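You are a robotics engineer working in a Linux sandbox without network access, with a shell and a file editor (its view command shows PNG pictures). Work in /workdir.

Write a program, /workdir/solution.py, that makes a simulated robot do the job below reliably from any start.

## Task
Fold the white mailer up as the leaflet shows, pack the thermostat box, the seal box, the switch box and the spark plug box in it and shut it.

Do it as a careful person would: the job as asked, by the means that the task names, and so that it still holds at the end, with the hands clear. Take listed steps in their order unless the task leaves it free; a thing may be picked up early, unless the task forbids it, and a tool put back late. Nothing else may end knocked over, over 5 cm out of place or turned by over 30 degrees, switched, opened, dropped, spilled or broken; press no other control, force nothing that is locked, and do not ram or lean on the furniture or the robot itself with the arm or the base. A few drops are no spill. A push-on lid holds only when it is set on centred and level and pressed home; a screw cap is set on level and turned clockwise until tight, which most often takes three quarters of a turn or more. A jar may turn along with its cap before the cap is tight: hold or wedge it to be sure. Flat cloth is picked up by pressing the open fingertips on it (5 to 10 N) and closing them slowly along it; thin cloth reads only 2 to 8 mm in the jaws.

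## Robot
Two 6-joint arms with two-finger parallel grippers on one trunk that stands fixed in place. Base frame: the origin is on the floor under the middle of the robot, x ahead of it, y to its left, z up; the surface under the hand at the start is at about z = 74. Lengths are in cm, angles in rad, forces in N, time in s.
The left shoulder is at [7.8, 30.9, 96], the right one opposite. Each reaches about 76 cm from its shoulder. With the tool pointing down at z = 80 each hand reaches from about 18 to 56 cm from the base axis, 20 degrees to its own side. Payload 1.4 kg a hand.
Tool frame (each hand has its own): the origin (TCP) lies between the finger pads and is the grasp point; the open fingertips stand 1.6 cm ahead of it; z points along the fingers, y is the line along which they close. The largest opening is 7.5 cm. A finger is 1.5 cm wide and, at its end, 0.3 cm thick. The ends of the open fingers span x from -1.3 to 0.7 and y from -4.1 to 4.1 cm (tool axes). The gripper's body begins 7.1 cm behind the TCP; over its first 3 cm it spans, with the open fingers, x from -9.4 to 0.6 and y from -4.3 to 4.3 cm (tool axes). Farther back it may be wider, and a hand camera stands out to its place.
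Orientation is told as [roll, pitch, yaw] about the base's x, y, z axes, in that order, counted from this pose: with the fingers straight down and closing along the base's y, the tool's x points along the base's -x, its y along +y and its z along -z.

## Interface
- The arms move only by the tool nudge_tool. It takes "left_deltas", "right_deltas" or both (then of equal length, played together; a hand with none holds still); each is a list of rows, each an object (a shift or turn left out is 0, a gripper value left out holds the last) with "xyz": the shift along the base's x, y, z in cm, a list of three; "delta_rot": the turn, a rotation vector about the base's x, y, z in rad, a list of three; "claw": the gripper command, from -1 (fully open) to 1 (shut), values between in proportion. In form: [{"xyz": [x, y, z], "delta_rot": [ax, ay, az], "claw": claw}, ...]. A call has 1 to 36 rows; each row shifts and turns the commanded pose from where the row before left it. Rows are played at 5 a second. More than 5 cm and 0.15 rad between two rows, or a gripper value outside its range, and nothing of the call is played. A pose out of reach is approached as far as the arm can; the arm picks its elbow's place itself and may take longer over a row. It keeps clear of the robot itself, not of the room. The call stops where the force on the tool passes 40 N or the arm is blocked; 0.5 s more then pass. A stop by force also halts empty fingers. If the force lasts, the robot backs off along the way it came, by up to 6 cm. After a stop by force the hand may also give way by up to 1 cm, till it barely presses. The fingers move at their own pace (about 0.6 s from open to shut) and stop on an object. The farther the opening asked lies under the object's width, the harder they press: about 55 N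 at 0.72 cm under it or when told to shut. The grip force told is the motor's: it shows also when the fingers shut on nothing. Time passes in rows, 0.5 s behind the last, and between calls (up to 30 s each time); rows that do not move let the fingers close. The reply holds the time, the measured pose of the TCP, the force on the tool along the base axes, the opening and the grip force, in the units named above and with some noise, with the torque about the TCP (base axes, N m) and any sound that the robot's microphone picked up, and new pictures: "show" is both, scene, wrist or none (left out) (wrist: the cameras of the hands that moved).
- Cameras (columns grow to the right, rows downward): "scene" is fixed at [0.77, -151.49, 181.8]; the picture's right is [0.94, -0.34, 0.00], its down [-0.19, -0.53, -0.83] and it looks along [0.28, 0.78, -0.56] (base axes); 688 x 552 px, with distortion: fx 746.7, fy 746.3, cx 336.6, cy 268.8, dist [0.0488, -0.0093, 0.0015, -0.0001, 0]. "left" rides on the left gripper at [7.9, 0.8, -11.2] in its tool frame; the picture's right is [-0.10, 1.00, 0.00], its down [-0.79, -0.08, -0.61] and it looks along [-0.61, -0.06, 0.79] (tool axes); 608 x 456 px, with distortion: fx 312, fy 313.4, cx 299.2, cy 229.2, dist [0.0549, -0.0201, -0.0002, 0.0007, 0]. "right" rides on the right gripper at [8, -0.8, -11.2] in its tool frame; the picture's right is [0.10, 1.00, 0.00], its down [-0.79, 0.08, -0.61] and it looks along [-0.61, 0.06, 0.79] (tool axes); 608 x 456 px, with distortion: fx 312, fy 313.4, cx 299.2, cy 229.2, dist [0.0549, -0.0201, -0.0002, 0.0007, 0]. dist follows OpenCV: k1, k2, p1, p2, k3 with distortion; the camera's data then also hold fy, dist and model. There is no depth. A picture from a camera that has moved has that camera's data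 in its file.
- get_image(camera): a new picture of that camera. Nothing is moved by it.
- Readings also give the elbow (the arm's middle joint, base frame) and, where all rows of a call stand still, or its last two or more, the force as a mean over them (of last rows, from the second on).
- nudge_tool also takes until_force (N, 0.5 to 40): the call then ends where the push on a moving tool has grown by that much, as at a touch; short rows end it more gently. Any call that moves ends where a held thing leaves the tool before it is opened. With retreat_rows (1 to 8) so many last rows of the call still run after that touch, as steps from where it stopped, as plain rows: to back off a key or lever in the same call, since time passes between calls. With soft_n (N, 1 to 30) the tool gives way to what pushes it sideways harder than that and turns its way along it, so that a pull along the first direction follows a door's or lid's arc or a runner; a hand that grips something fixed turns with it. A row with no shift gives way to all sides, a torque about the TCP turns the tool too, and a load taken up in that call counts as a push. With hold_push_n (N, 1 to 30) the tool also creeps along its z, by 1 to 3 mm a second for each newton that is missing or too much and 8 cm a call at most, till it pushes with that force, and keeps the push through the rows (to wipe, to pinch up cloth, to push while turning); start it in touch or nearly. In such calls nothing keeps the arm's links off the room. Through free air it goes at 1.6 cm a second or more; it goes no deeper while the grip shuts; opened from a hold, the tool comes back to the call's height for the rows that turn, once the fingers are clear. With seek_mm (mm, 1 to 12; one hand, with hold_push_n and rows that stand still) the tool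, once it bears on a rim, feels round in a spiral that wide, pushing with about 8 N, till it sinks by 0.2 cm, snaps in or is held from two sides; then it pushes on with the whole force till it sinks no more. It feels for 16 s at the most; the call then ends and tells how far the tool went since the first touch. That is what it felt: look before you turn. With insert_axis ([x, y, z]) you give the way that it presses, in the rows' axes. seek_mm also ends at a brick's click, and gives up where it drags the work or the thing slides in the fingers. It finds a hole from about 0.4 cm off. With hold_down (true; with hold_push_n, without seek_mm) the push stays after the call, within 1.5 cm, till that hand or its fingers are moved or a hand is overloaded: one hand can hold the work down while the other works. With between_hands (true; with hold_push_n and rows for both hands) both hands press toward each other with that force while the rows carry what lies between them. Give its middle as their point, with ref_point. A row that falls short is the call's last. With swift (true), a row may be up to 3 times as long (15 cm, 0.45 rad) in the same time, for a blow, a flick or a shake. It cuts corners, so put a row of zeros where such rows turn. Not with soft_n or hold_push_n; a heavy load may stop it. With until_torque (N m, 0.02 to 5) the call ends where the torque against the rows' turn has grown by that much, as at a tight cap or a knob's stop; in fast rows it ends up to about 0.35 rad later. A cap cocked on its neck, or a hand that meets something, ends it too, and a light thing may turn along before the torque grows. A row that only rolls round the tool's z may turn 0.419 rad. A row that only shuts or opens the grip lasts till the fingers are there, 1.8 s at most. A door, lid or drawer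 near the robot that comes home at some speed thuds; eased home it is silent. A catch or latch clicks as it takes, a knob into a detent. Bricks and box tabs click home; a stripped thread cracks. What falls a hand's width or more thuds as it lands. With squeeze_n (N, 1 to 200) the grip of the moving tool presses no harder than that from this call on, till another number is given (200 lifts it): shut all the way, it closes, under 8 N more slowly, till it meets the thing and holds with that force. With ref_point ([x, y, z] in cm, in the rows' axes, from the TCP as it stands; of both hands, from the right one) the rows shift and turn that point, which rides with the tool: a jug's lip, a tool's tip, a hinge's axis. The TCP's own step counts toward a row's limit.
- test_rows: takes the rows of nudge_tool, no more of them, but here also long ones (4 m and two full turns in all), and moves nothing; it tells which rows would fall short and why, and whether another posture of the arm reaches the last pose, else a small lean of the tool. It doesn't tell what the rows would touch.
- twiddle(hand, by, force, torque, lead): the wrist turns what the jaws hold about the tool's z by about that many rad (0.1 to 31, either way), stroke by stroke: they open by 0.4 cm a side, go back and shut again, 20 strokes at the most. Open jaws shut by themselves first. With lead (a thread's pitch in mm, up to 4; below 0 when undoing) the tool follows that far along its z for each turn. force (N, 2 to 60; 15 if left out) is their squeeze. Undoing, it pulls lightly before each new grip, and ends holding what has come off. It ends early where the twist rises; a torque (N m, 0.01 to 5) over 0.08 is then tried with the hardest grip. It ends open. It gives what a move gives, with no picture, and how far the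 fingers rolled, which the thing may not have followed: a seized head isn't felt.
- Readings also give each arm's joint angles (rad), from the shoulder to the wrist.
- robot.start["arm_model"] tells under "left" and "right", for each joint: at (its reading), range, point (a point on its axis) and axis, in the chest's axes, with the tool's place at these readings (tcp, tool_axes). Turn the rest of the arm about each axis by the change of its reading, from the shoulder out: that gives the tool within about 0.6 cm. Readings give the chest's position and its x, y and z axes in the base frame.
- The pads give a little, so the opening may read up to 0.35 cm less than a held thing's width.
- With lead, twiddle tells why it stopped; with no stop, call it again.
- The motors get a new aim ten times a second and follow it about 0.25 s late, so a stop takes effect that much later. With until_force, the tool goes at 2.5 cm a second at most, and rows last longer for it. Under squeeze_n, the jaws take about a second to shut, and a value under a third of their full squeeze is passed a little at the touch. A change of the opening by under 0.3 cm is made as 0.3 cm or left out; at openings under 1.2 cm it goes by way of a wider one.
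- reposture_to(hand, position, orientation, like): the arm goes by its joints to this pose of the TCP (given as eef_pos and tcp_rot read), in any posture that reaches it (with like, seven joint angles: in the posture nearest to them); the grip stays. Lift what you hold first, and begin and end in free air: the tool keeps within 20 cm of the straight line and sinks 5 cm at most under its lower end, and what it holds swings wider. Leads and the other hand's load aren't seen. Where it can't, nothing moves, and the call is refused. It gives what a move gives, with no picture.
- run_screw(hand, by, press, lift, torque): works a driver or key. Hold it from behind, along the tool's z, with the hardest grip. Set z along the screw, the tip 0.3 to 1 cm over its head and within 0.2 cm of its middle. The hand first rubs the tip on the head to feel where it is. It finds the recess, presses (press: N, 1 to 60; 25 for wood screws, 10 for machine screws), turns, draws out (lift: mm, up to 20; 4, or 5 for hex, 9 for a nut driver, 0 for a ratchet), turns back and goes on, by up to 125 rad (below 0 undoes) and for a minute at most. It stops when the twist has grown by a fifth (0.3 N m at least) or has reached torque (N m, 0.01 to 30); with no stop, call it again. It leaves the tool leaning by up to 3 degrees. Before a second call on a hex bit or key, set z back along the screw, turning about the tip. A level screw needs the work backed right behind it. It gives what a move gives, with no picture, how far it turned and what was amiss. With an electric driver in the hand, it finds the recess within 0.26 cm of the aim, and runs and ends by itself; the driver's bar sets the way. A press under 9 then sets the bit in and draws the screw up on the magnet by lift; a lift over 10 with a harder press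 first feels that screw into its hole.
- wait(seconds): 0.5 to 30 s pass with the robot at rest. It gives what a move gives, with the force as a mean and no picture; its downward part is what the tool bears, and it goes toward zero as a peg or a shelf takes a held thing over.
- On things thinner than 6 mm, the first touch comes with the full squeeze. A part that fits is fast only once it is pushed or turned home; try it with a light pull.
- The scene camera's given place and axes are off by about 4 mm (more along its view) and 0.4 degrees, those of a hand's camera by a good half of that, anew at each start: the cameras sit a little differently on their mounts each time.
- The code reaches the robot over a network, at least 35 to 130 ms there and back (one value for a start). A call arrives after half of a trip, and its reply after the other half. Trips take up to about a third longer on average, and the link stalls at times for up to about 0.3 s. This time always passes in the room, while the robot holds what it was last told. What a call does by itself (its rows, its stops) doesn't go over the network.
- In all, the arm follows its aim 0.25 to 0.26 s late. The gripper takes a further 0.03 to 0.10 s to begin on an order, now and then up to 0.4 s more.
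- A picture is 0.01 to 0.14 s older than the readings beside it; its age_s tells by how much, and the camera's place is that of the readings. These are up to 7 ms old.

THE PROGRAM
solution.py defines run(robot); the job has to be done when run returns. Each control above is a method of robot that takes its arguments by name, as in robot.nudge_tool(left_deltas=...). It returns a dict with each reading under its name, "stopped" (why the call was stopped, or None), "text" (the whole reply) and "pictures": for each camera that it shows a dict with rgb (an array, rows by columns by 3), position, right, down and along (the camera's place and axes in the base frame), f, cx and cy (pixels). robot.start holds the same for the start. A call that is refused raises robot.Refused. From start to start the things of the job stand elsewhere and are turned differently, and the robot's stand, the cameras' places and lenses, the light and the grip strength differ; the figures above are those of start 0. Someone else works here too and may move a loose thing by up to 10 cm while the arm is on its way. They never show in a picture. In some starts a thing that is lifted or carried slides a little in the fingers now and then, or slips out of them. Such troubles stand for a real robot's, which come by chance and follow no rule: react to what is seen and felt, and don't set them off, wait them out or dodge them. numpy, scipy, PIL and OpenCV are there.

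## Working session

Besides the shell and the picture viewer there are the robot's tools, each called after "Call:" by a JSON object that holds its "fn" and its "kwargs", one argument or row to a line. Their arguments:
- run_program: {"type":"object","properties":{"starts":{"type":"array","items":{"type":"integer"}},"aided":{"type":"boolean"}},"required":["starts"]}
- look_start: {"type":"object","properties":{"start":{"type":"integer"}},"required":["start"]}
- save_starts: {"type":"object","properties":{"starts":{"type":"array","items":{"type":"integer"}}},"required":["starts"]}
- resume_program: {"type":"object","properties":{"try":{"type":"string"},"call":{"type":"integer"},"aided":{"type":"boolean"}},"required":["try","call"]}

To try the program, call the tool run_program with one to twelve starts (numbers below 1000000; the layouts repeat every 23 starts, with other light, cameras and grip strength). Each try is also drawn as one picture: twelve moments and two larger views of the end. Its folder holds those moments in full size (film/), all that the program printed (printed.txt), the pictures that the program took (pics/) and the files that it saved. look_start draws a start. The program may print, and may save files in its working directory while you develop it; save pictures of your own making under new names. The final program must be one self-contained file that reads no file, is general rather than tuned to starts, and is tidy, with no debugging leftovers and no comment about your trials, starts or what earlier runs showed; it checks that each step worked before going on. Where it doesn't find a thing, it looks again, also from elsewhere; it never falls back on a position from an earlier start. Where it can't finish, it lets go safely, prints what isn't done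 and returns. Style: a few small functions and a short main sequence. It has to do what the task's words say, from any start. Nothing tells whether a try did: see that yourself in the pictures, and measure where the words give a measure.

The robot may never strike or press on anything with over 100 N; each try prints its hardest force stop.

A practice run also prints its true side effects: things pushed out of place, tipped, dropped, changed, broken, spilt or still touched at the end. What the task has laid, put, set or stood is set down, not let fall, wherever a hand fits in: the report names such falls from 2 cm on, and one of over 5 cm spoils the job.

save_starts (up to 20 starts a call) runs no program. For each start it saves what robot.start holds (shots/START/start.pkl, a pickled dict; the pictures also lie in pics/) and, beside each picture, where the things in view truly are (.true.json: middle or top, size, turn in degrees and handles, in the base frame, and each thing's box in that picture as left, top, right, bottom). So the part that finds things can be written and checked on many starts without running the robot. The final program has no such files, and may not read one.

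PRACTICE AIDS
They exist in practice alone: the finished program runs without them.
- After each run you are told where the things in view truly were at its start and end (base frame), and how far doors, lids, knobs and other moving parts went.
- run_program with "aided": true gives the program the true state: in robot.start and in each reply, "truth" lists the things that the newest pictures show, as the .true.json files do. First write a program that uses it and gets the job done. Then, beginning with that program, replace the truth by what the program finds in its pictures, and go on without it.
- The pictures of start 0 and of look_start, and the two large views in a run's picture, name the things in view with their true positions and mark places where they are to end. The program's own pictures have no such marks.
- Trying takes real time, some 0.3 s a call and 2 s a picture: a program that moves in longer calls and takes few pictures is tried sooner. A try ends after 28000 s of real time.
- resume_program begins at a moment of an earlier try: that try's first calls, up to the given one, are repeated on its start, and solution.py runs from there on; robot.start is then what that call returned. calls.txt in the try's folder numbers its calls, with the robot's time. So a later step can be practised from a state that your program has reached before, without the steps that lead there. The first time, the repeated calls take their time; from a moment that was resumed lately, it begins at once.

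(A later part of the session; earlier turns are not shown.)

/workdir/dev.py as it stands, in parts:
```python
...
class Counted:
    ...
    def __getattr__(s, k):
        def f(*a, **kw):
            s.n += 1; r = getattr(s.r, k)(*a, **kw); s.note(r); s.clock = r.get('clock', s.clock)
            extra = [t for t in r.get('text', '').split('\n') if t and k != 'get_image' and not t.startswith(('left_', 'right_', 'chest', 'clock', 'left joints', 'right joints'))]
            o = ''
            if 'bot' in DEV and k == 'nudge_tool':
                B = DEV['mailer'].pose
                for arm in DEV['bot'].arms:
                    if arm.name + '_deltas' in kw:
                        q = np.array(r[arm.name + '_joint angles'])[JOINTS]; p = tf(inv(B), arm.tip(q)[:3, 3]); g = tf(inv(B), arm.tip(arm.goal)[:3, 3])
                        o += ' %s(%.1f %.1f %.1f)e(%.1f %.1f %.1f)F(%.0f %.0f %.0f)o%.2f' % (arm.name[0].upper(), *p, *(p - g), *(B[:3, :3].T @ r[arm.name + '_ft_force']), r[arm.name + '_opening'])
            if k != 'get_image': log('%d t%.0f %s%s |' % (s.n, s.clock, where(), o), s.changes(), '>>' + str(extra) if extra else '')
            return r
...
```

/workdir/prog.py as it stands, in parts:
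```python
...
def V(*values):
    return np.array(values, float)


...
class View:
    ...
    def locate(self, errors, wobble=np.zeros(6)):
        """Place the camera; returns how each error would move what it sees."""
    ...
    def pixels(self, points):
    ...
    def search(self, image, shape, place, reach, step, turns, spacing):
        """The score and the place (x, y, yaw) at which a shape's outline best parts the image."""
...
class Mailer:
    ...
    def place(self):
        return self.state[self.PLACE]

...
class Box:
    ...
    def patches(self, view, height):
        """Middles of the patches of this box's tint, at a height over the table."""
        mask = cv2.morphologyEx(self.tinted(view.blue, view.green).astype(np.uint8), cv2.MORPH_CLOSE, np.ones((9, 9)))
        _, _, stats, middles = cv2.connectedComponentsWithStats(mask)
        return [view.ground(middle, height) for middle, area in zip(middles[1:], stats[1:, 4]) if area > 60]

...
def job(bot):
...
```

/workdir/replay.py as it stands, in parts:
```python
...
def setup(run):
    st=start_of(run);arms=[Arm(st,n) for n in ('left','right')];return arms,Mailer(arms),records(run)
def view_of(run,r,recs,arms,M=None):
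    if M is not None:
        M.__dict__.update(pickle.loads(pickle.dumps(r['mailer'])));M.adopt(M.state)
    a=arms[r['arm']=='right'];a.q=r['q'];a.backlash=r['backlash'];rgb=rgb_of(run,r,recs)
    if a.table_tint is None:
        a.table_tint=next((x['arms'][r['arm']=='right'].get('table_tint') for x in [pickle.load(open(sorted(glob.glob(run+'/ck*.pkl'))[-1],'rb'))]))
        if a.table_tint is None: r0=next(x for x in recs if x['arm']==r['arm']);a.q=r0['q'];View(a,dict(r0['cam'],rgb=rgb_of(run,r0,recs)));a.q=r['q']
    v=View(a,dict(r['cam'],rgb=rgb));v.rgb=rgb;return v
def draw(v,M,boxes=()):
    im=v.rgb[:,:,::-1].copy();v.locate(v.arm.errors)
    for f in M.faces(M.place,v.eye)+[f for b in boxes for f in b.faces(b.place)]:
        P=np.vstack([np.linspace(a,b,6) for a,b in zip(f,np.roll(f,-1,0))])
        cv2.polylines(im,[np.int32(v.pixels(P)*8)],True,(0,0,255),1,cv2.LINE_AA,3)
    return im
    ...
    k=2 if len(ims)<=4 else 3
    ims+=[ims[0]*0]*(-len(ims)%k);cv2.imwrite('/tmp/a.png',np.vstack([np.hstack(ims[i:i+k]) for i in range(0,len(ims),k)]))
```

Call:
{"fn": "run_program", "kwargs": {
  "starts": [0,1,2,3,4,5],
  "aided": true
}}

```text
start 0: the program ran to its end; ended at 330 s after 201 calls; force stops 0; side effects: none; picture: runs/058_start0/film.png
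truly, at the start (base frame, cm): white mailer middle [48.7, -4.3, 74.1], turned 39.0 degrees; thermostat box middle [61.3, 17.5, 75.3], turned 8.0 degrees; white mailer inside top [48.4, -4.0, 74.3], turned 39.0 degrees; seal box middle [56.7, 28.8, 74.9], turned -98.0 degrees; switch box middle [51.9, -43.5, 75.3], turned -19.0 degrees; spark plug box middle [41.0, -53.7, 75.1], turned -59.0 degrees; white mailer left inner wall middle [34.6, -15.8, 74.1], turned to -0.0 degrees (shut 90.0, open 0.0); white mailer left wall top middle [37.1, -13.8, 74.1], turned to -0.0 degrees (shut 90.0, open 0.0); white mailer left outer wall middle [39.6, -11.8, 74.1], turned to -0.0 degrees (shut 90.0, open 0.0); white mailer left front ear middle [45.4, -17.2, 74.1], turned to -0.0 degrees (shut 90.0, open 0.0); white mailer left back ear middle [35.4, -5.0, 74.1], turned to 0.0 degrees (shut 90.0, open 0.0); white mailer left lid wing middle [31.0, 1.8, 74.1], turned to 0.0 degrees (shut 90.0, open 0.0); white mailer front wall middle [53.7, -10.5, 74.1], turned to 0.0 degrees (shut 90.0, open 0.0); white mailer back wall middle [43.6, 1.9, 74.1], turned to -0.0 degrees (shut 90.0, open 0.0); white mailer tuck flap middle [33.8, 13.8, 74.1], turned to -0.0 degrees (shut 90.0, open 0.0); white mailer lid middle [38.6, 8.0, 74.1], turned to -0.0 degrees (shut 90.0, open 0.0)
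truly, at the end (base frame, cm): white mailer middle [39.7, 3.0, 74.1], turned 0.0 degrees; thermostat box middle [52.9, 47.4, 75.3], turned 18.0 degrees; white mailer inside top [39.7, 3.4, 74.3], turned 0.0 degrees; seal box middle [56.7, 28.8, 74.9], turned -98.0 degrees; switch box middle [51.9, -43.5, 75.3], turned -19.0 degrees; spark plug box middle [41.0, -53.7, 75.1], turned -59.0 degrees; white mailer tuck flap middle [39.6, 9.8, 92.3], turned to 18.5 degrees (shut 90.0, open 0.0); white mailer lid middle [39.6, 9.6, 84.9], turned to -0.1 degrees (shut 90.0, open 0.0); white mailer left lid wing middle [29.8, 9.5, 84.9], turned to 0.2 degrees (shut 90.0, open 0.0); white mailer front wall middle [39.7, -2.4, 77.0], turned to 85.2 degrees (shut 90.0, open 0.0); white mailer left front ear middle [29.0, -2.8, 76.9], turned to -9.0 degrees (shut 90.0, open 0.0); white mailer right lid wing middle [49.4, 9.7, 84.9], turned to 0.1 degrees (shut 90.0, open 0.0); white mailer back wall middle [39.6, 8.5, 77.0], turned to 82.4 degrees (shut 90.0, open 0.0); white mailer left back ear middle [29.1, 9.4, 76.8], turned to -25.6 degrees (shut 90.0, open 0.0); white mailer left outer wall middle [27.9, 2.9, 74.2], turned to 0.0 degrees (shut 90.0, open 0.0); white mailer right front ear middle [50.4, -2.7, 76.9], turned to -9.0 degrees (shut 90.0, open 0.0)
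truly, parts that move: white mailer left inner wall turns from 90 (shut) to 0 (open) degrees: -0 at the start, -0 to -0 on the way, -0 at the end; white mailer left wall top turns from 90 (shut) to 0 (open) degrees: -0 at the start, -0 to -0 on the way, -0 at the end; white mailer left outer wall turns from 90 (shut) to 0 (open) degrees: -0 at the start, -0 to 0.1 on the way, 0 at the end; white mailer left front ear turns from 90 (shut) to 0 (open) degrees: -0 at the start, -24 to -0 on the way, -9 at the end; white mailer left back ear turns from 90 (shut) to 0 (open) degrees: 0 at the start, -51.3 to 0.1 on the way, -25.6 at the end; white mailer left lid wing turns from 90 (shut) to 0 (open) degrees: 0 at the start, 0 to 0.2 on the way, 0.2 at the end; white mailer front wall turns from 90 (shut) to 0 (open) degrees: 0 at the start, 0 to 145.1 on the way, 85.2 at the end; white mailer back wall turns from 90 (shut) to 0 (open) degrees: -0 at the start, -0 to 152.8 on the way, 82.4 at the end
Stopped: the arm fell short. Not done: fold the first side, turn to the other side, fold the second side, pack the thermostat box, pack the switch box, pack the seal box, pack the spark plug box, fold the left wing, fold the right wing, fold the tuck flap, shut the lid

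start 1: the program ran to its end; ended at 423 s after 293 calls; force stops 0; side effects: none; picture: runs/058_start1/film.png
truly, at the start (base frame, cm): white mailer middle [49.1, -5.1, 74.1], turned -63.0 degrees; thermostat box middle [38.8, 33.1, 75.3], turned -150.0 degrees; white mailer inside top [49.5, -4.9, 74.3], turned -63.0 degrees; seal box middle [66.0, 22.7, 74.9], turned 33.0 degrees; switch box middle [49.0, -29.2, 75.3], turned 60.0 degrees; spark plug box middle [37.1, -30.9, 75.1], turned 148.0 degrees; white mailer left front ear middle [37.2, 0.9, 74.1], turned to -0.0 degrees (shut 90.0, open 0.0); white mailer left inner wall middle [40.9, 11.1, 74.1], turned to -0.0 degrees (shut 90.0, open 0.0); white mailer left wall top middle [42.3, 8.3, 74.1], turned to -0.0 degrees (shut 90.0, open 0.0); white mailer left outer wall middle [43.8, 5.4, 74.1], turned to -0.0 degrees (shut 90.0, open 0.0); white mailer front wall middle [42.0, -8.7, 74.1], turned to 0.0 degrees (shut 90.0, open 0.0); white mailer left back ear middle [51.3, 8.1, 74.1], turned to 0.0 degrees (shut 90.0, open 0.0); white mailer back wall middle [56.3, -1.4, 74.1], turned to -0.0 degrees (shut 90.0, open 0.0); white mailer right front ear middle [47.0, -18.2, 74.1], turned to -0.0 degrees (shut 90.0, open 0.0); white mailer left lid wing middle [58.9, 10.9, 74.1], turned to 0.0 degrees (shut 90.0, open 0.0); nail brush middle [60.9, -35.0, 75.7], turned -85.0 degrees
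truly, at the end (base frame, cm): white mailer middle [39.5, 4.9, 74.2], turned -2.0 degrees; thermostat box middle [51.8, 48.7, 75.3], turned -158.0 degrees; white mailer inside top [39.6, 5.3, 74.3], turned -2.0 degrees; seal box middle [60.6, 24.7, 74.9], turned -6.0 degrees; switch box middle [38.5, -46.0, 75.3], turned -27.0 degrees; spark plug box middle [48.5, -43.6, 75.1], turned 162.0 degrees; white mailer left lid wing middle [30.3, 21.2, 74.2], turned to 0.1 degrees (shut 90.0, open 0.0); white mailer lid middle [40.1, 20.9, 74.2], turned to 0.0 degrees (shut 90.0, open 0.0); white mailer tuck flap middle [40.4, 28.4, 74.2], turned to 0.0 degrees (shut 90.0, open 0.0); white mailer left back ear middle [29.1, 13.2, 74.2], turned to 0.0 degrees (shut 90.0, open 0.0); white mailer back wall middle [39.8, 13.0, 74.2], turned to -0.0 degrees (shut 90.0, open 0.0); white mailer right lid wing middle [49.9, 20.5, 74.2], turned to 0.1 degrees (shut 90.0, open 0.0); white mailer front wall middle [39.3, -3.1, 74.2], turned to 0.0 degrees (shut 90.0, open 0.0); white mailer left outer wall middle [27.8, 5.3, 74.2], turned to 0.0 degrees (shut 90.0, open 0.0); white mailer left front ear middle [28.5, -2.6, 74.2], turned to 0.1 degrees (shut 90.0, open 0.0); white mailer left wall top middle [24.6, 5.5, 74.2], turned to -0.0 degrees (shut 90.0, open 0.0)
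truly, parts that move: white mailer left front ear turns from 90 (shut) to 0 (open) degrees: -0 at the start, -0 to 0.1 on the way, 0.1 at the end; white mailer left inner wall turns from 90 (shut) to 0 (open) degrees: -0 at the start, -0 to -0 on the way, -0 at the end; white mailer left wall top turns from 90 (shut) to 0 (open) degrees: -0 at the start, -0 to -0 on the way, -0 at the end; white mailer left outer wall turns from 90 (shut) to 0 (open) degrees: -0 at the start, -0 to -0 on the way, 0 at the end; white mailer front wall turns from 90 (shut) to 0 (open) degrees: 0 at the start, 0 to 0 on the way, 0 at the end; white mailer left back ear turns from 90 (shut) to 0 (open) degrees: 0 at the start, 0 to 0 on the way, 0 at the end; white mailer back wall turns from 90 (shut) to 0 (open) degrees: -0 at the start, -0 to -0 on the way, -0 at the end; white mailer right front ear turns from 90 (shut) to 0 (open) degrees: -0 at the start, -0 to 0.1 on the way, 0.1 at the end
Stopped: the boxes are in the way. Not done: make room, fold the back wall, fold the front wall, fold the first side, turn to the other side, fold the second side, pack the thermostat box, pack the switch box, pack the seal box, pack the spark plug box, fold the left wing, fold the right wing, fold the tuck flap, shut the lid

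start 2: the program ran to its end; ended at 354 s after 216 calls; force stops 0; side effects: none; picture: runs/058_start2/film.png
truly, at the start (base frame, cm): white mailer middle [45.1, 6.9, 74.1], turned 176.0 degrees; thermostat box middle [56.4, 34.7, 75.3], turned -3.0 degrees; white mailer inside top [45.1, 6.5, 74.3], turned 176.0 degrees; seal box middle [35.0, 37.4, 74.9], turned 155.0 degrees; switch box middle [50.3, -29.3, 75.3], turned -33.0 degrees; spark plug box middle [59.8, -43.9, 75.1], turned 169.0 degrees; white mailer right front ear middle [34.9, 15.5, 74.1], turned to -0.0 degrees (shut 90.0, open 0.0); white mailer right wall top middle [30.2, 7.9, 74.1], turned to -0.0 degrees (shut 90.0, open 0.0); white mailer right inner wall middle [27.0, 8.1, 74.1], turned to -0.0 degrees (shut 90.0, open 0.0); white mailer right outer wall middle [33.4, 7.7, 74.1], turned to -0.0 degrees (shut 90.0, open 0.0); white mailer front wall middle [45.6, 14.9, 74.1], turned to 0.0 degrees (shut 90.0, open 0.0); white mailer right back ear middle [33.9, -0.3, 74.1], turned to 0.0 degrees (shut 90.0, open 0.0); white mailer right lid wing middle [34.3, -8.4, 74.1], turned to 0.0 degrees (shut 90.0, open 0.0); white mailer back wall middle [44.6, -1.1, 74.1], turned to -0.0 degrees (shut 90.0, open 0.0); white mailer lid middle [44.1, -9.0, 74.1], turned to -0.0 degrees (shut 90.0, open 0.0); white mailer tuck flap middle [43.6, -16.5, 74.1], turned to -0.0 degrees (shut 90.0, open 0.0)
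truly, at the end (base frame, cm): white mailer middle [40.7, -2.7, 74.1], turned 179.0 degrees; thermostat box middle [56.4, 34.7, 75.3], turned -3.0 degrees; white mailer inside top [40.7, -3.1, 74.3], turned 179.0 degrees; seal box middle [38.9, 46.7, 74.9], turned -152.0 degrees; switch box middle [58.0, -25.6, 75.3], turned 5.0 degrees; spark plug box middle [59.8, -43.9, 75.1], turned 169.0 degrees; white mailer tuck flap middle [40.6, -9.5, 92.3], turned to 12.8 degrees (shut 90.0, open 0.0); white mailer lid middle [40.6, -9.0, 84.9], turned to -2.9 degrees (shut 90.0, open 0.0); white mailer right lid wing middle [30.8, -8.8, 84.9], turned to 0.2 degrees (shut 90.0, open 0.0); white mailer front wall middle [40.8, 2.7, 77.0], turned to 84.7 degrees (shut 90.0, open 0.0); white mailer right front ear middle [30.1, 3.2, 76.9], turned to -6.9 degrees (shut 90.0, open 0.0); white mailer left lid wing middle [50.4, -9.2, 84.9], turned to 0.2 degrees (shut 90.0, open 0.0); white mailer back wall middle [40.6, -8.1, 77.1], turned to 85.1 degrees (shut 90.0, open 0.0); white mailer right back ear middle [30.2, -9.1, 76.8], turned to -32.3 degrees (shut 90.0, open 0.0); white mailer right outer wall middle [28.9, -2.5, 74.2], turned to 0.0 degrees (shut 90.0, open 0.0); white mailer left front ear middle [51.5, 2.8, 76.9], turned to -6.9 degrees (shut 90.0, open 0.0)
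truly, parts that move: white mailer right front ear turns from 90 (shut) to 0 (open) degrees: -0 at the start, -20.2 to -0 on the way, -6.9 at the end; white mailer right wall top turns from 90 (shut) to 0 (open) degrees: -0 at the start, -0.1 to -0 on the way, -0 at the end; white mailer right inner wall turns from 90 (shut) to 0 (open) degrees: -0 at the start, -0 to -0 on the way, -0 at the end; white mailer right outer wall turns from 90 (shut) to 0 (open) degrees: -0 at the start, -0 to 0.4 on the way, 0 at the end; white mailer front wall turns from 90 (shut) to 0 (open) degrees: 0 at the start, 0 to 143.7 on the way, 84.7 at the end; white mailer right back ear turns from 90 (shut) to 0 (open) degrees: 0 at the start, -62.3 to 0.1 on the way, -32.3 at the end; white mailer right lid wing turns from 90 (shut) to 0 (open) degrees: 0 at the start, 0 to 0.2 on the way, 0.2 at the end; white mailer back wall turns from 90 (shut) to 0 (open) degrees: -0 at the start, -0 to 156.1 on the way, 85.1 at the end
Stopped: the arm fell short. Not done: fold the first side, turn to the other side, fold the second side, pack the thermostat box, pack the switch box, pack the seal box, pack the spark plug box, fold the left wing, fold the right wing, fold the tuck flap, shut the lid

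start 3: the program ran to its end; ended at 592 s after 438 calls; force stops 0; side effects: none; picture: runs/058_start3/film.png
truly, at the start (base frame, cm): white mailer middle [49.9, 5.4, 74.1], turned 110.0 degrees; thermostat box middle [52.1, 24.6, 75.3], turned -96.0 degrees; white mailer inside top [49.5, 5.3, 74.3], turned 110.0 degrees; seal box middle [62.4, 26.3, 74.9], turned -100.0 degrees; switch box middle [37.8, -17.3, 75.3], turned 65.0 degrees; spark plug box middle [51.7, -38.8, 75.1], turned -155.0 degrees; white mailer left lid wing middle [38.3, -9.3, 74.1], turned to 0.0 degrees (shut 90.0, open 0.0); white mailer left back ear middle [46.2, -7.4, 74.1], turned to 0.0 degrees (shut 90.0, open 0.0); white mailer tuck flap middle [27.9, -2.6, 74.1], turned to -0.0 degrees (shut 90.0, open 0.0); white mailer lid middle [34.9, -0.1, 74.1], turned to -0.0 degrees (shut 90.0, open 0.0); white mailer left inner wall middle [56.1, -11.6, 74.1], turned to -0.0 degrees (shut 90.0, open 0.0); white mailer left wall top middle [55.1, -8.6, 74.1], turned to -0.0 degrees (shut 90.0, open 0.0); white mailer back wall middle [42.3, 2.7, 74.1], turned to -0.0 degrees (shut 90.0, open 0.0); white mailer left outer wall middle [53.9, -5.6, 74.1], turned to -0.0 degrees (shut 90.0, open 0.0); white mailer right lid wing middle [31.5, 9.1, 74.1], turned to 0.0 degrees (shut 90.0, open 0.0); white mailer left front ear middle [61.0, -1.9, 74.1], turned to -0.0 degrees (shut 90.0, open 0.0)
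truly, at the end (base frame, cm): white mailer middle [41.4, -2.2, 74.2], turned 175.0 degrees; thermostat box middle [37.4, 47.7, 75.3], turned -60.0 degrees; white mailer inside top [41.4, -2.6, 74.3], turned 175.0 degrees; seal box middle [62.4, 26.3, 74.9], turned -100.0 degrees; switch box middle [57.2, -30.4, 75.3], turned -1.0 degrees; spark plug box middle [51.7, -38.8, 75.1], turned -155.0 degrees; white mailer lid middle [40.0, -18.1, 74.1], turned to 0.0 degrees (shut 90.0, open 0.0); white mailer tuck flap middle [39.3, -25.6, 74.2], turned to 0.0 degrees (shut 90.0, open 0.0); white mailer right lid wing middle [30.2, -17.2, 74.2], turned to 0.1 degrees (shut 90.0, open 0.0); white mailer back wall middle [40.7, -10.2, 74.2], turned to -0.0 degrees (shut 90.0, open 0.0); white mailer right back ear middle [30.0, -9.1, 74.2], turned to 0.1 degrees (shut 90.0, open 0.0); white mailer left lid wing middle [49.7, -19.0, 74.2], turned to 0.1 degrees (shut 90.0, open 0.0); white mailer right front ear middle [31.5, 6.7, 74.2], turned to 0.1 degrees (shut 90.0, open 0.0); white mailer front wall middle [42.2, 5.8, 74.2], turned to 0.0 degrees (shut 90.0, open 0.0); white mailer left back ear middle [51.4, -11.1, 74.2], turned to 0.1 degrees (shut 90.0, open 0.0); white mailer right outer wall middle [29.7, -1.1, 74.2], turned to 0.0 degrees (shut 90.0, open 0.0)
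truly, parts that move: white mailer left lid wing turns from 90 (shut) to 0 (open) degrees: 0 at the start, 0 to 0.1 on the way, 0.1 at the end; white mailer left back ear turns from 90 (shut) to 0 (open) degrees: 0 at the start, 0 to 0.1 on the way, 0.1 at the end; white mailer tuck flap turns from 90 (shut) to 0 (open) degrees: -0 at the start, -0 to -0 on the way, 0 at the end; white mailer lid turns from 90 (shut) to 0 (open) degrees: -0 at the start, -0 to -0 on the way, 0 at the end; white mailer left inner wall turns from 90 (shut) to 0 (open) degrees: -0 at the start, -0 to -0 on the way, -0 at the end; white mailer left wall top turns from 90 (shut) to 0 (open) degrees: -0 at the start, -0 to -0 on the way, -0 at the end; white mailer back wall turns from 90 (shut) to 0 (open) degrees: -0 at the start, -0 to -0 on the way, -0 at the end; white mailer left outer wall turns from 90 (shut) to 0 (open) degrees: -0 at the start, -0 to -0 on the way, 0 at the end
Stopped: the boxes are in the way. Not done: make room, fold the back wall, fold the front wall, fold the first side, turn to the other side, fold the second side, pack the thermostat box, pack the switch box, pack the seal box, pack the spark plug box, fold the left wing, fold the right wing, fold the tuck flap, shut the lid

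start 4: the program ran to its end; ended at 370 s after 267 calls; force stops 1, the hardest at 40 N; side effects: none; picture: runs/058_start4/film.png
truly, at the start (base frame, cm): white mailer middle [46.0, -11.7, 74.1], turned -146.0 degrees; thermostat box middle [40.1, 29.8, 75.3], turned 40.0 degrees; white mailer inside top [46.2, -12.0, 74.3], turned -146.0 degrees; seal box middle [36.1, 10.7, 74.9], turned -91.0 degrees; switch box middle [37.8, -31.7, 75.3], turned 127.0 degrees; spark plug box middle [30.8, -39.3, 75.1], turned -169.0 degrees; white mailer front wall middle [41.5, -5.0, 74.1], turned to 0.0 degrees (shut 90.0, open 0.0); white mailer right inner wall middle [31.0, -21.9, 74.1], turned to -0.0 degrees (shut 90.0, open 0.0); white mailer right wall top middle [33.6, -20.1, 74.1], turned to -0.0 degrees (shut 90.0, open 0.0); white mailer right back ear middle [41.6, -24.2, 74.1], turned to 0.0 degrees (shut 90.0, open 0.0); white mailer right outer wall middle [36.3, -18.3, 74.1], turned to -0.0 degrees (shut 90.0, open 0.0); white mailer left front ear middle [50.4, 0.9, 74.1], turned to -0.0 degrees (shut 90.0, open 0.0); white mailer right lid wing middle [46.9, -30.4, 74.1], turned to 0.0 degrees (shut 90.0, open 0.0); white mailer right front ear middle [32.7, -11.2, 74.1], turned to -0.0 degrees (shut 90.0, open 0.0); white mailer back wall middle [50.5, -18.3, 74.1], turned to -0.0 degrees (shut 90.0, open 0.0); white mailer lid middle [55.0, -24.9, 74.1], turned to -0.0 degrees (shut 90.0, open 0.0)
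truly, at the end (base frame, cm): white mailer middle [41.0, -5.2, 74.2], turned -175.0 degrees; thermostat box middle [48.5, 42.5, 75.3], turned 17.0 degrees; white mailer inside top [41.0, -5.6, 74.3], turned -175.0 degrees; seal box middle [38.8, 46.6, 74.9], turned -154.0 degrees; switch box middle [61.7, -23.5, 75.3], turned -173.0 degrees; spark plug box middle [37.2, -47.5, 75.1], turned 150.0 degrees; white mailer right lid wing middle [32.5, -22.0, 74.2], turned to 0.0 degrees (shut 90.0, open 0.0); white mailer lid middle [42.3, -21.1, 74.2], turned to 0.0 degrees (shut 90.0, open 0.0); white mailer right back ear middle [30.9, -14.0, 74.2], turned to 0.1 degrees (shut 90.0, open 0.0); white mailer tuck flap middle [42.9, -28.6, 74.2], turned to 0.0 degrees (shut 90.0, open 0.0); white mailer back wall middle [41.7, -13.3, 74.2], turned to 0.0 degrees (shut 90.0, open 0.0); white mailer right outer wall middle [29.3, -6.2, 74.2], turned to -0.0 degrees (shut 90.0, open 0.0); white mailer left lid wing middle [52.1, -20.4, 74.2], turned to 0.1 degrees (shut 90.0, open 0.0); white mailer right wall top middle [26.1, -6.5, 74.2], turned to 0.0 degrees (shut 90.0, open 0.0); white mailer right inner wall middle [22.9, -6.7, 74.2], turned to 0.0 degrees (shut 90.0, open 0.0); white mailer front wall middle [40.4, 2.7, 74.2], turned to -0.1 degrees (shut 90.0, open 0.0)
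truly, parts that move: white mailer front wall turns from 90 (shut) to 0 (open) degrees: 0 at the start, -0.1 to 0 on the way, -0.1 at the end; white mailer right inner wall turns from 90 (shut) to 0 (open) degrees: -0 at the start, -0 to -0 on the way, 0 at the end; white mailer right wall top turns from 90 (shut) to 0 (open) degrees: -0 at the start, -0 to -0 on the way, 0 at the end; white mailer right back ear turns from 90 (shut) to 0 (open) degrees: 0 at the start, 0 to 0.1 on the way, 0.1 at the end; white mailer right outer wall turns from 90 (shut) to 0 (open) degrees: -0 at the start, -0 to -0 on the way, -0 at the end; white mailer left front ear turns from 90 (shut) to 0 (open) degrees: -0 at the start, -0 to -0 on the way, 0 at the end; white mailer right lid wing turns from 90 (shut) to 0 (open) degrees: 0 at the start, 0 to 0 on the way, 0 at the end; white mailer right front ear turns from 90 (shut) to 0 (open) degrees: -0 at the start, -0 to -0 on the way, 0 at the end
Stopped: the boxes are in the way. Not done: make room, fold the back wall, fold the front wall, fold the first side, turn to the other side, fold the second side, pack the thermostat box, pack the switch box, pack the seal box, pack the spark plug box, fold the left wing, fold the right wing, fold the tuck flap, shut the lid

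start 5: the program ran to its end; ended at 911 s after 554 calls; force stops 0; side effects: none; picture: runs/058_start5/film.png
truly, at the start (base frame, cm): white mailer middle [48.0, 2.9, 74.1], turned 108.0 degrees; thermostat box middle [45.6, 27.1, 75.3], turned -176.0 degrees; white mailer inside top [47.6, 2.8, 74.3], turned 108.0 degrees; seal box middle [62.6, 31.8, 74.9], turned -177.0 degrees; switch box middle [45.1, -21.2, 75.3], turned -170.0 degrees; spark plug box middle [42.5, -37.5, 75.1], turned 20.0 degrees; white mailer tuck flap middle [25.6, -4.2, 74.1], turned to -0.0 degrees (shut 90.0, open 0.0); white mailer left lid wing middle [35.7, -11.3, 74.1], turned to 0.0 degrees (shut 90.0, open 0.0); white mailer lid middle [32.8, -1.9, 74.1], turned to -0.0 degrees (shut 90.0, open 0.0); white mailer right lid wing middle [29.8, 7.4, 74.1], turned to 0.0 degrees (shut 90.0, open 0.0); white mailer back wall middle [40.3, 0.5, 74.1], turned to -0.0 degrees (shut 90.0, open 0.0); white mailer left back ear middle [43.7, -9.7, 74.1], turned to 0.0 degrees (shut 90.0, open 0.0); white mailer right back ear middle [37.2, 10.8, 74.1], turned to 0.0 degrees (shut 90.0, open 0.0); white mailer left outer wall middle [51.5, -8.3, 74.1], turned to -0.0 degrees (shut 90.0, open 0.0); white mailer left wall top middle [52.5, -11.4, 74.1], turned to -0.0 degrees (shut 90.0, open 0.0); white mailer left inner wall middle [53.4, -14.4, 74.1], turned to -0.0 degrees (shut 90.0, open 0.0)
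truly, at the end (base frame, cm): white mailer middle [42.2, 0.4, 74.1], turned -90.0 degrees; thermostat box middle [42.6, 3.5, 75.6], turned -179.0 degrees; white mailer inside top [42.6, 0.4, 74.3], turned -90.0 degrees; seal box middle [42.7, 4.5, 77.8], turned -180.0 degrees; switch box middle [42.4, -2.8, 75.6], turned -180.0 degrees; spark plug box middle [42.8, -2.4, 78.0], turned 89.0 degrees; white mailer tuck flap middle [45.6, 0.4, 92.0], turned to 33.5 degrees (shut 90.0, open 0.0); white mailer right lid wing middle [47.2, -9.4, 85.0], turned to -0.1 degrees (shut 90.0, open 0.0); white mailer left lid wing middle [47.2, 10.2, 85.0], turned to 1.3 degrees (shut 90.0, open 0.0); white mailer right wall top middle [42.1, -8.1, 80.0], turned to 83.7 degrees (shut 90.0, open 0.0); white mailer left wall top middle [42.2, 8.9, 80.0], turned to 80.7 degrees (shut 90.0, open 0.0); white mailer right front ear middle [39.2, -8.1, 76.9], turned to 89.4 degrees (shut 90.0, open 0.0); white mailer left front ear middle [39.3, 8.9, 76.9], turned to 89.4 degrees (shut 90.0, open 0.0); white mailer lid middle [47.2, 0.4, 84.9], turned to 1.5 degrees (shut 90.0, open 0.0); white mailer right outer wall middle [42.1, -8.5, 77.1], turned to 89.5 degrees (shut 90.0, open 0.0); white mailer right inner wall middle [42.1, -7.8, 77.2], turned to 95.5 degrees (shut 90.0, open 0.0)
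truly, parts that move: white mailer tuck flap turns from 90 (shut) to 0 (open) degrees: -0 at the start, -0 to 39.1 on the way, 33.5 at the end; white mailer left lid wing turns from 90 (shut) to 0 (open) degrees: 0 at the start, 0 to 1.4 on the way, 1.3 at the end; white mailer lid turns from 90 (shut) to 0 (open) degrees: -0 at the start, -12.5 to 3 on the way, 1.5 at the end; white mailer right lid wing turns from 90 (shut) to 0 (open) degrees: 0 at the start, -2.3 to 0.1 on the way, -0.1 at the end; white mailer back wall turns from 90 (shut) to 0 (open) degrees: -0 at the start, -0 to 153.5 on the way, 89.9 at the end; white mailer left back ear turns from 90 (shut) to 0 (open) degrees: 0 at the start, -53.6 to 147.1 on the way, 89.4 at the end; white mailer right back ear turns from 90 (shut) to 0 (open) degrees: 0 at the start, -53.6 to 152.3 on the way, 89.4 at the end; white mailer left outer wall turns from 90 (shut) to 0 (open) degrees: -0 at the start, -0 to 90.3 on the way, 89.6 at the end
Stopped: the mailer is not where it was. Not done: fold the left wing, fold the right wing, fold the tuck flap, shut the lid
```

```bash
cd /workdir; N=16 ./S 058
```

```text
== runs/058_start0 201 t330 peels 3 drags 0
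## 4 fold the first side (call 197)
200 t329 fold_side:1280>take_front:1154  >>['left hand out of reach, approached as far as the arm can: row 2 (row 2: the arm would meet the other arm; short by 3.4 cm and 0.035 rad)']
STUCK fold_side:1280>take_front:1154>stopped_row:430 the arm fell short
201 t330 back_off:1448  >>['left hand out of reach, approached as far as the arm can: row 1 (row 1: the arm would meet the other arm; short by 1.0 cm and 0.017 rad)']
STUCK back_off:1448>stopped_row:430 the arm fell short
END
== runs/058_start1 291 t422 peels 0 drags 0
## 1 make room (call 33)
STUCK position:1002>make_room:973>park:955>pick:892 the thermostat box is not in the fingers
STUCK position:1007>make_room:974 the boxes are in the way
STUCK position:1007>make_room:974 the boxes are in the way
STUCK  the boxes are in the way
END
== runs/058_start2 216 t354 peels 3 drags 0
## 4 fold the first side (call 212)
215 t353 fold_side:1280>take_front:1154  >>['right hand out of reach, approached as far as the arm can: row 1 (row 1: the arm would meet the other arm; short by 0.6 cm and 0.0 rad)']
STUCK fold_side:1280>take_front:1154>stopped_row:430 the arm fell short
216 t354 back_off:1448  >>['left hand out of reach, approached as far as the arm can: row 1 (row 1: the arm would meet the other arm; short by 1.1 cm and 0.035 rad)']
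STUCK back_off:1448>stopped_row:430 the arm fell short
END
== runs/058_start3 436 t592 peels 0 drags 0
## 1 make room (call 33)
54 t88 position:1002>make_room:973>park:957>set_down:904>travel:333 thermo(48.7 33.5 -78 z1.3 t0) >>['stopped in row 8 (left hand): the held thing left the tool; the commanded pose is now the measured
STUCK position:1002>make_room:973>park:957>set_down:904>travel:333>stopped_row:430 stopped in row 8 (left hand): the held thing left the tool; the commanded pose is now the measured one
STUCK position:1007>make_room:974 the boxes are in the way
STUCK position:1007>make_room:974 the boxes are in the way
STUCK  the boxes are in the way
END
== runs/058_start4 265 t370 peels 0 drags 0
## 1 make room (call 33)
77 t126 position:1010>drag:995 M(41.0 -5.2 -175 z0.2 t0) >>['stops so far: 1, the hardest at 40 N', 'stopped in row 21 (left hand): the force on the tool passed its limit at 40 N (the readings are fro
STUCK position:1010>drag:995>stopped_row:430 stopped in row 21 (left hand): the force on the tool passed its limit at 40 N (the readings are from after the stop); the commanded pose is now the measure
78 t127 back_off:1448  >>['stops so far: 1, the hardest at 40 N']
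79 t130 back_off:1458  >>['stops so far: 1, the hardest at 40 N']
80 t131 back_off:1448  >>['stops so far: 1, the hardest at 40 N']
81 t134 back_off:1458  >>['stops so far: 1, the hardest at 40 N']
82 t135 look:811>scan:845>travel:329>regain:338 |  >>['stops so far: 1, the hardest at 40 N']
83 t135 look:811>scan:845>travel:329>regain:338 |  >>['stops so far: 1, the hardest at 40 N']
84 t138 look:811>scan:845>travel:333  >>['stops so far: 1, the hardest at 40 N']
87 t141 position:1002>make_room:969>find:852>scan:845>travel:333  >>['stops so far: 1, the hardest at 40 N']
90 t144 position:1002>make_room:969>find:852>scan:845>travel:333  >>['stops so far: 1, the hardest at 40 N']
93 t147 position:1004>look:811>scan:845>travel:333  >>['stops so far: 1, the hardest at 40 N']
96 t150 position:1007>make_room:969>find:852>scan:845>travel:333  >>['stops so far: 1, the hardest at 40 N']
99 t152 position:1007>make_room:969>find:852>scan:845>travel:333  >>['stops so far: 1, the hardest at 40 N']
102 t156 position:1007>make_room:973>park:955>pick:886>travel:333  >>['stops so far: 1, the hardest at 40 N']
== runs/058_start5 552 t910 peels 3 drags 0
## 3 fold the front wall (call 234)
  JUDGE front 45 -> 20 true 21.7
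NOT OK fold the front wall
## 7 pack the thermostat box (call 393)
407   see l pack:1339 0.36/0.48 NO err(-1.07 -0.71 -1.0) sd 0.21 
## 11 fold the left wing (call 509)
516   see l fold_wing:1378>fold_in:1217>approach:825 0.13/0.02 NO err(-1.11 -0.65 -1.6) sd 0.48 tuck 32/36
STUCK fold_wing:1378>fold_in:1217>approach:829 the mailer is not where it was
531   see l fold_wing:1378>fold_in:1217>approach:825 0.07/0.25 NO err(-1.12 -0.77 -1.5) sd 0.48 
STUCK fold_wing:1378>fold_in:1217>approach:829 the mailer is not where it was
546   see l fold_wing:1378>fold_in:1217>approach:825 0.00/0.27 NO err(-1.11 -0.64 -1.4) sd 0.55 
STUCK fold_wing:1378>fold_in:1217>approach:829 the mailer is not where it was
STUCK  the mailer is not where it was
END
```

```bash
cd /workdir && sed -i "s/'>>' + str(extra) if extra else ''/'>>' + str(extra) if extra else ''/; s/'left joints', 'right joints'))\]/'left joints', 'right joints', 'stops so far'))]/" dev.py && W=175 ./L 058 1 '^## 1' 'STUCK.*in the way' | grep -v 'find:[0-9]* ok\|box .*find' | sed -n 1,48p; echo; W=150 ./L 058 4 '^102 ' | grep 'pick' | head -8
```

```text
## 1 make room (call 33)
49 pick:886>travel L(-38.8 8.2 9.2)e(-0.2 0.0 0.2)F(2 3 -1)o7.50
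50   box thermo pick:887 ok err(0.65 -1.17 0)
51 pick:889 L(-39.0 7.5 0.6)e(-0.2 -0.3 -0.2)F(-0 1 2)o7.50 | thermo(35.4 40.1 -146 z1.3 t0) 
52 pick:890>grip L(-39.1 7.5 0.4)e(-0.2 -0.4 -0.4)F(-1 1 1)o0.00
STUCK pick:892 the thermostat box is not in the fingers
53 back_off:1448 L(-39.2 7.5 0.3)e(-0.2 -0.4 -0.4)F(-0 0 0)o0.00
54 back_off:1458 L(-38.2 1.6 17.6)e(0.2 0.5 0.3)F(-1 -0 -1)o0.00
55 back_off:1448 R(16.4 -14.9 23.8)e(0.0 0.4 -0.1)F(-1 -3 -2)o0.00
57   see l look:812 0.88 ok err(-0.28 -1.31 -2.0) sd 0.25 
58   see r look:812 0.91 ok err(-0.24 -1.32 -1.9) sd 0.21 
75   see l look:812 0.89 ok err(-0.28 -1.33 -2.0) sd 0.20 
76   see r look:812 0.91 ok err(-0.25 -1.32 -1.9) sd 0.19 
77 drag:990>travel L(-7.8 9.8 7.0)e(-0.2 -0.0 -0.3)F(-5 -4 -0)o0.00 R(7.4 -9.3 7.3)e(0.2 0.0 -0.0)F(0 -4 0)o0.00
78   see l drag:991 0.89 ok err(-0.13 -1.42 -2.0) sd 0.19 
79   see r drag:991 0.86 ok err(-0.18 -1.46 -2.0) sd 0.17 
80 drag:993 L(-8.3 9.7 0.2)e(-0.5 -0.1 -0.1)F(-1 -1 18)o0.00 R(7.1 -9.7 -0.0)e(-0.0 -0.5 -0.3)F(0 3 18)o0.00
81 drag:995 L(-23.2 -3.3 0.2)e(-1.2 -0.6 -0.1)F(4 6 12)o0.00 R(0.7 -2.6 0.1)e(-1.5 1.5 -0.2)F(4 -6 11)o0.00 | M(43.0 2.8 -18 z0.1 t0) 
82 drag:995 L(-23.6 -4.3 0.2)e(-0.6 -0.1 -0.1)F(4 7 12)o0.00 R(0.5 -2.5 0.1)e(-0.7 0.9 -0.2)F(3 -5 9)o0.00 | M(42.5 3.1 -15 z0.1 t0) 
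83 drag:995 L(-23.6 -4.2 0.3)e(-0.5 0.0 -0.0)F(1 7 12)o0.00 R(0.5 -2.5 0.1)e(-0.7 0.9 -0.2)F(3 -2 8)o0.00
84 drag:996>rise L(-22.5 -3.8 8.1)e(0.6 0.4 0.1)F(-1 -0 -1)o0.00 R(0.8 -2.8 7.8)e(-0.4 0.5 -0.2)F(-0 0 -1)o0.00
86   see l look:812 0.90 ok err(0.13 -1.28 -2.0) sd 0.21 
87   see r look:812 0.90 ok err(0.08 -1.30 -2.1) sd 0.18 
88 drag:990>travel L(-1.8 12.5 7.1)e(-0.1 0.1 -0.2)F(-4 0 -0)o0.00 R(1.3 -9.4 7.3)e(0.0 -0.1 0.0)F(-2 -3 1)o0.00
89   see l drag:991 0.87 ok err(0.03 -1.25 -2.1) sd 0.17 
90   see r drag:991 0.83 ok err(-0.06 -1.27 -2.1) sd 0.16 
91 drag:993 L(-1.9 12.6 0.1)e(-0.3 0.2 -0.2)F(-1 1 16)o0.00 R(1.3 -9.8 0.1)e(-0.2 -0.5 -0.2)F(1 -0 14)o0.00
92 drag:995 L(-8.6 12.6 0.2)e(-0.5 0.8 -0.1)F(8 4 10)o0.00 R(0.2 -7.5 0.1)e(-0.7 0.7 -0.2)F(1 -7 12)o0.00 | M(39.9 4.8 -4 z0.2 t0) 
93 drag:995 L(-9.3 12.4 0.2)e(-0.5 0.8 -0.1)F(7 4 11)o0.00 R(0.3 -7.5 0.1)e(-0.6 0.6 -0.2)F(0 -6 12)o0.00 | M(39.5 4.9 -2 z0.2 t0) 
94 drag:995 L(-9.1 12.3 0.3)e(-0.4 0.7 -0.0)F(6 6 12)o0.00 R(0.2 -7.5 0.2)e(-0.6 0.5 -0.1)F(-1 -5 11)o0.00
95 drag:996>rise L(-8.0 11.9 8.0)e(0.8 0.3 0.0)F(-1 0 -1)o0.00 R(0.9 -7.5 8.2)e(0.0 0.5 0.2)F(-2 0 -1)o0.00
97   see l look:812 0.90 ok err(0.29 -1.21 -2.0) sd 0.20 
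98   see r look:812 0.90 ok err(0.29 -1.22 -2.0) sd 0.17 
105 pick:886>travel L(-5.7 35.0 9.1)e(-0.0 0.1 0.1)F(2 1 -1)o7.50
106   box thermo pick:887 ok err(0.92 -1.16 -4)
107 pick:889 L(-6.1 34.8 0.6)e(-0.1 -0.2 -0.2)F(0 -0 2)o7.50
108 pick:890>grip L(-6.0 34.9 0.6)e(-0.1 -0.1 -0.2)F(-1 0 4)o5.17
109 pick:894>rise L(-4.8 35.3 5.6)e(1.2 0.3 0.6)F(-1 -1 -2)o5.17 | thermo(36.7 40.6 -146 z6.4 t3) 
110 set_down:904>travel L(10.0 44.0 5.0)e(-0.2 -0.1 -0.0)F(-5 -3 0)o5.15 | thermo(51.8 48.7 -158 z5.2 t1) 
111 set_down:905 L(10.0 43.9 1.1)e(-0.1 -0.2 0.3)F(-1 -1 3)o5.15 | thermo(51.8 48.7 -158 z1.3 t1) 
112 set_down:906>release:900>grip L(10.5 44.2 1.2)e(0.3 -0.0 0.4)F(1 0 1)o7.50
113 set_down:907>rise L(10.9 44.3 9.1)e(0.7 0.2 0.1)F(-1 -1 -2)o7.50
129 pick:886>travel R(10.7 -33.8 9.0)e(-0.1 -0.2 0.0)F(-0 0 1)o7.50
130   box switch pick:887 ok err(-1.00 -1.58 0)
131 pick:889 R(10.5 -33.8 0.7)e(-0.1 -0.0 -0.1)F(-0 -0 1)o7.50
132 pick:890>grip R(10.6 -33.9 0.8)e(-0.0 -0.0 -0.0)F(-0 1 3)o5.71 | switch(48.9 -29.4 62 z1.3 t0) 
133 pick:894>rise R(11.4 -33.8 5.5)e(0.8 0.0 0.5)F(-1 1 -0)o5.71 | switch(49.7 -29.5 62 z6.0 t2) 
134 set_down:904>travel R(0.4 -50.8 4.7)e(-0.4 -0.0 -0.3)F(2 -1 -2)o5.71 | switch(38.4 -45.9 -28 z5.1 t2) 

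102 pick:886>travel L(-1.7 -35.0 9.1)e(0.2 0.1 0.1)F(-3 2 -1)o7.49 |  >>['stops so far: 1, the hardest at 40 N']
103   box thermo pick:887 ok err(-1.25 0.70 0)
104 pick:889 L(-1.7 -35.3 0.7)e(0.2 0.1 -0.1)F(-1 1 2)o7.49 |  >>['stops so far: 1, the hardest at 40 N']
105 pick:890>grip L(-1.7 -35.3 0.7)e(0.2 0.0 -0.2)F(0 -0 3)o5.12 |  >>['stops so far: 1, the hardest at 40 N']
106 pick:894>rise L(-2.8 -35.2 5.5)e(-1.0 0.2 0.5)F(-0 -0 -2)o5.12 | thermo(41.1 29.8 40 z6.2 t2) >>['stops so far: 1, the hardest at 40 N']
117 pick:886>travel R(7.1 41.4 9.2)e(-0.1 -0.0 0.2)F(-3 2 -0)o7.49 |  >>['stops so far: 1, the hardest at 40 N']
118   box switch pick:887 ok err(-0.29 0.40 0)
119 pick:889 R(7.7 41.4 0.7)e(0.3 0.0 -0.1)F(-0 -0 2)o5.84 |  >>['stops so far: 1, the hardest at 40 N']
```

```bash
cd /workdir && for s in 1 3 4; do echo "= $s"; sed -n '1,/STUCK.*in the way/p' runs/058_start$s/log.txt | grep -E 'set_down:90[45]|STUCK| box .*(pick|NO)' | grep -v 'travel' | sed -E 's/ t[0-9]+ [^ ]* / /; s/[LR]\([^|]*\|//; s/>>.*//; s/position.*pick:887//; s/cpu.*//' | tail -18 | cut -c1-120| paste - - ; done
```

```text
= 1
39   box switch position:1002>make_room:969>find:853 NO err(-49.00 29.20 -60) 	50   box thermo  ok err(0.65 -1.17 0) 
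STUCK position:1002>make_room:973>park:955>pick:892 the thermostat box is not in the fingers	64   box switch position:1002>make_room:969>find:853 NO err(-0.72 -1.43 -2) 
106   box thermo  ok err(0.92 -1.16 -4) 	111  thermo(51.8 48.7 -158 z1.3 t1) 
119   box switch position:1007>make_room:969>find:853 NO err(-0.92 -1.59 0) 	130   box switch  ok err(-1.00 -1.58 0) 
135  switch(38.5 -46.0 -28 z1.4 t1) 	145   box spark   NO err(-1.34 -1.35 -2) 
153   box spark   NO err(-1.09 -1.28 -2) 	161   box spark   NO err(-0.97 -1.33 -2) 
169   box spark   NO err(-1.10 -1.28 -2) 	177   box spark   NO err(-1.08 -1.33 -2) 
185   box spark   NO err(-1.05 -1.33 -2) 	STUCK position:1007>make_room:974 the boxes are in the way
= 3
174   box spark  position:1007>make_room:969>find:853 NO err(-1.83 -0.85 1) 	185   box spark   NO err(-1.73 -0.85 1) 
191   box switch position:1007>make_room:969>find:853 NO err(-1.99 -0.93 -1) 	191   box spark  position:1007>make_room:969>find:853 NO err(-1.73 -0.85 1) 
202   box spark   NO err(-1.70 -0.85 1) 	208   box switch position:1007>make_room:969>find:853 NO err(-1.87 -0.92 -1) 
208   box spark  position:1007>make_room:969>find:853 NO err(-1.70 -0.85 1) 	219   box spark   NO err(-1.75 -0.93 1) 
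225   box switch position:1007>make_room:969>find:853 NO err(-2.04 -0.86 -1) 	225   box spark  position:1007>make_room:969>find:853 NO err(-1.75 -0.93 1) 
236   box spark   NO err(-1.75 -0.93 1) 	242   box switch position:1007>make_room:969>find:853 NO err(-1.87 -0.88 -1) 
242   box spark  position:1007>make_room:969>find:853 NO err(-1.75 -0.93 1) 	253   box spark   NO err(-1.95 -0.89 1) 
259   box switch position:1007>make_room:969>find:853 NO err(-1.90 -0.98 -1) 	259   box spark  position:1007>make_room:969>find:853 NO err(-1.95 -0.89 1) 
270   box spark   NO err(-1.98 -0.90 1) 	STUCK position:1007>make_room:974 the boxes are in the way
= 4
41   box switch  ok err(-0.49 0.40 1) 	46  switch(37.1 -47.1 150 z1.3 t0) 
56   box seal b  ok err(-1.01 0.61 3) 	61  seal(38.8 46.6 -154 z0.9 t0) 
STUCK position:1010>drag:995>stopped_row:430 stopped in row 21 (left hand): the force on the tool passed its limit at 40	103   box thermo  ok err(-1.25 0.70 0) 
108  thermo(48.4 42.5 17 z1.4 t0) 	118   box switch  ok err(-0.29 0.40 0) 
123  switch(61.6 -23.5 -173 z1.6 t1) 	133   box spark   NO err(-0.23 0.18 1) 
141   box spark   ok err(-0.57 0.31 1) 	146  spark(37.2 -47.5 150 z1.2 t0) 
156   box spark   NO err(-0.00 0.28 2) 	164   box spark   NO err(-0.15 0.41 2) 
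172   box spark   NO err(-0.20 0.38 2) 	180   box spark   NO err(-0.11 0.41 2) 
STUCK position:1007>make_room:974 the boxes are in the way	
```

```bash
cd /workdir && cat > bx.py <<'E'
from replay import *
import prog
class B: left=right=None
boxes=prog.job(B)[1][2];ims=[]
for spec in sys.argv[1:]:
    run,n,k=spec.split(':');run='runs/'+run;arms,M,recs=setup(run);r=next(x for x in recs if x['n']==int(n));v=view_of(run,r,recs,arms,M)
    b=next(b for b in boxes if b.name.startswith(k));v.locate(v.arm.errors);res=[]
    for x,y,_ in b.patches(v,.7*b.size[2]):
        if 15<x<76 and abs(y)<62:
            _,p=v.search(v.stuff,b.faces,V(x,y,0),2.5,.5,range(-90,91,10),.6);res.append(v.search(v.stuff,b.faces,p,.6,.12,range(-8,9,2),.3))
    print(spec,[(round(float(s),2),p) for s,p in res])
    b.place=max(res,key=lambda r:r[0])[1] if res else r['T'][b.name.split()[0][:6]][:3]
    c=v.pixels(V(*b.place[:2],75)).astype(int);im=draw(v,M,[b]);st=cv2.cvtColor(np.uint8(np.nan_to_num(v.stuff*255,nan=90)),cv2.COLOR_GRAY2BGR)
    cut=lambda im:cv2.resize(cv2.getRectSubPix(im,(150,150),(float(c[0]),float(c[1]))),(300,300))
    ims.append(np.vstack([cut(im),cut(st)]))
cv2.imwrite('/tmp/a.png',np.hstack(ims))
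E
python3 bx.py 058_start1:145:sp 058_start3:185:sp 058_start4:156:sp 058_start1:39:sw 058_start3:191:sw
```

```text
058_start1:145:sp [(0.61, array([ 35.96, -31.99, -34.  ]))]
058_start3:185:sp [(0.42, array([ 49.84, -39.24,  24.  ])), (0.26, array([68.74, 29.97,  8.  ]))]
058_start4:156:sp [(0.58, array([ 37.11, -47.16, -30.  ])), (0.59, array([ 37.02, -47.13, -30.  ]))]
058_start1:39:sw [(0.56, array([ 48.14, -30.55,  60.  ]))]
058_start3:191:sw []
```

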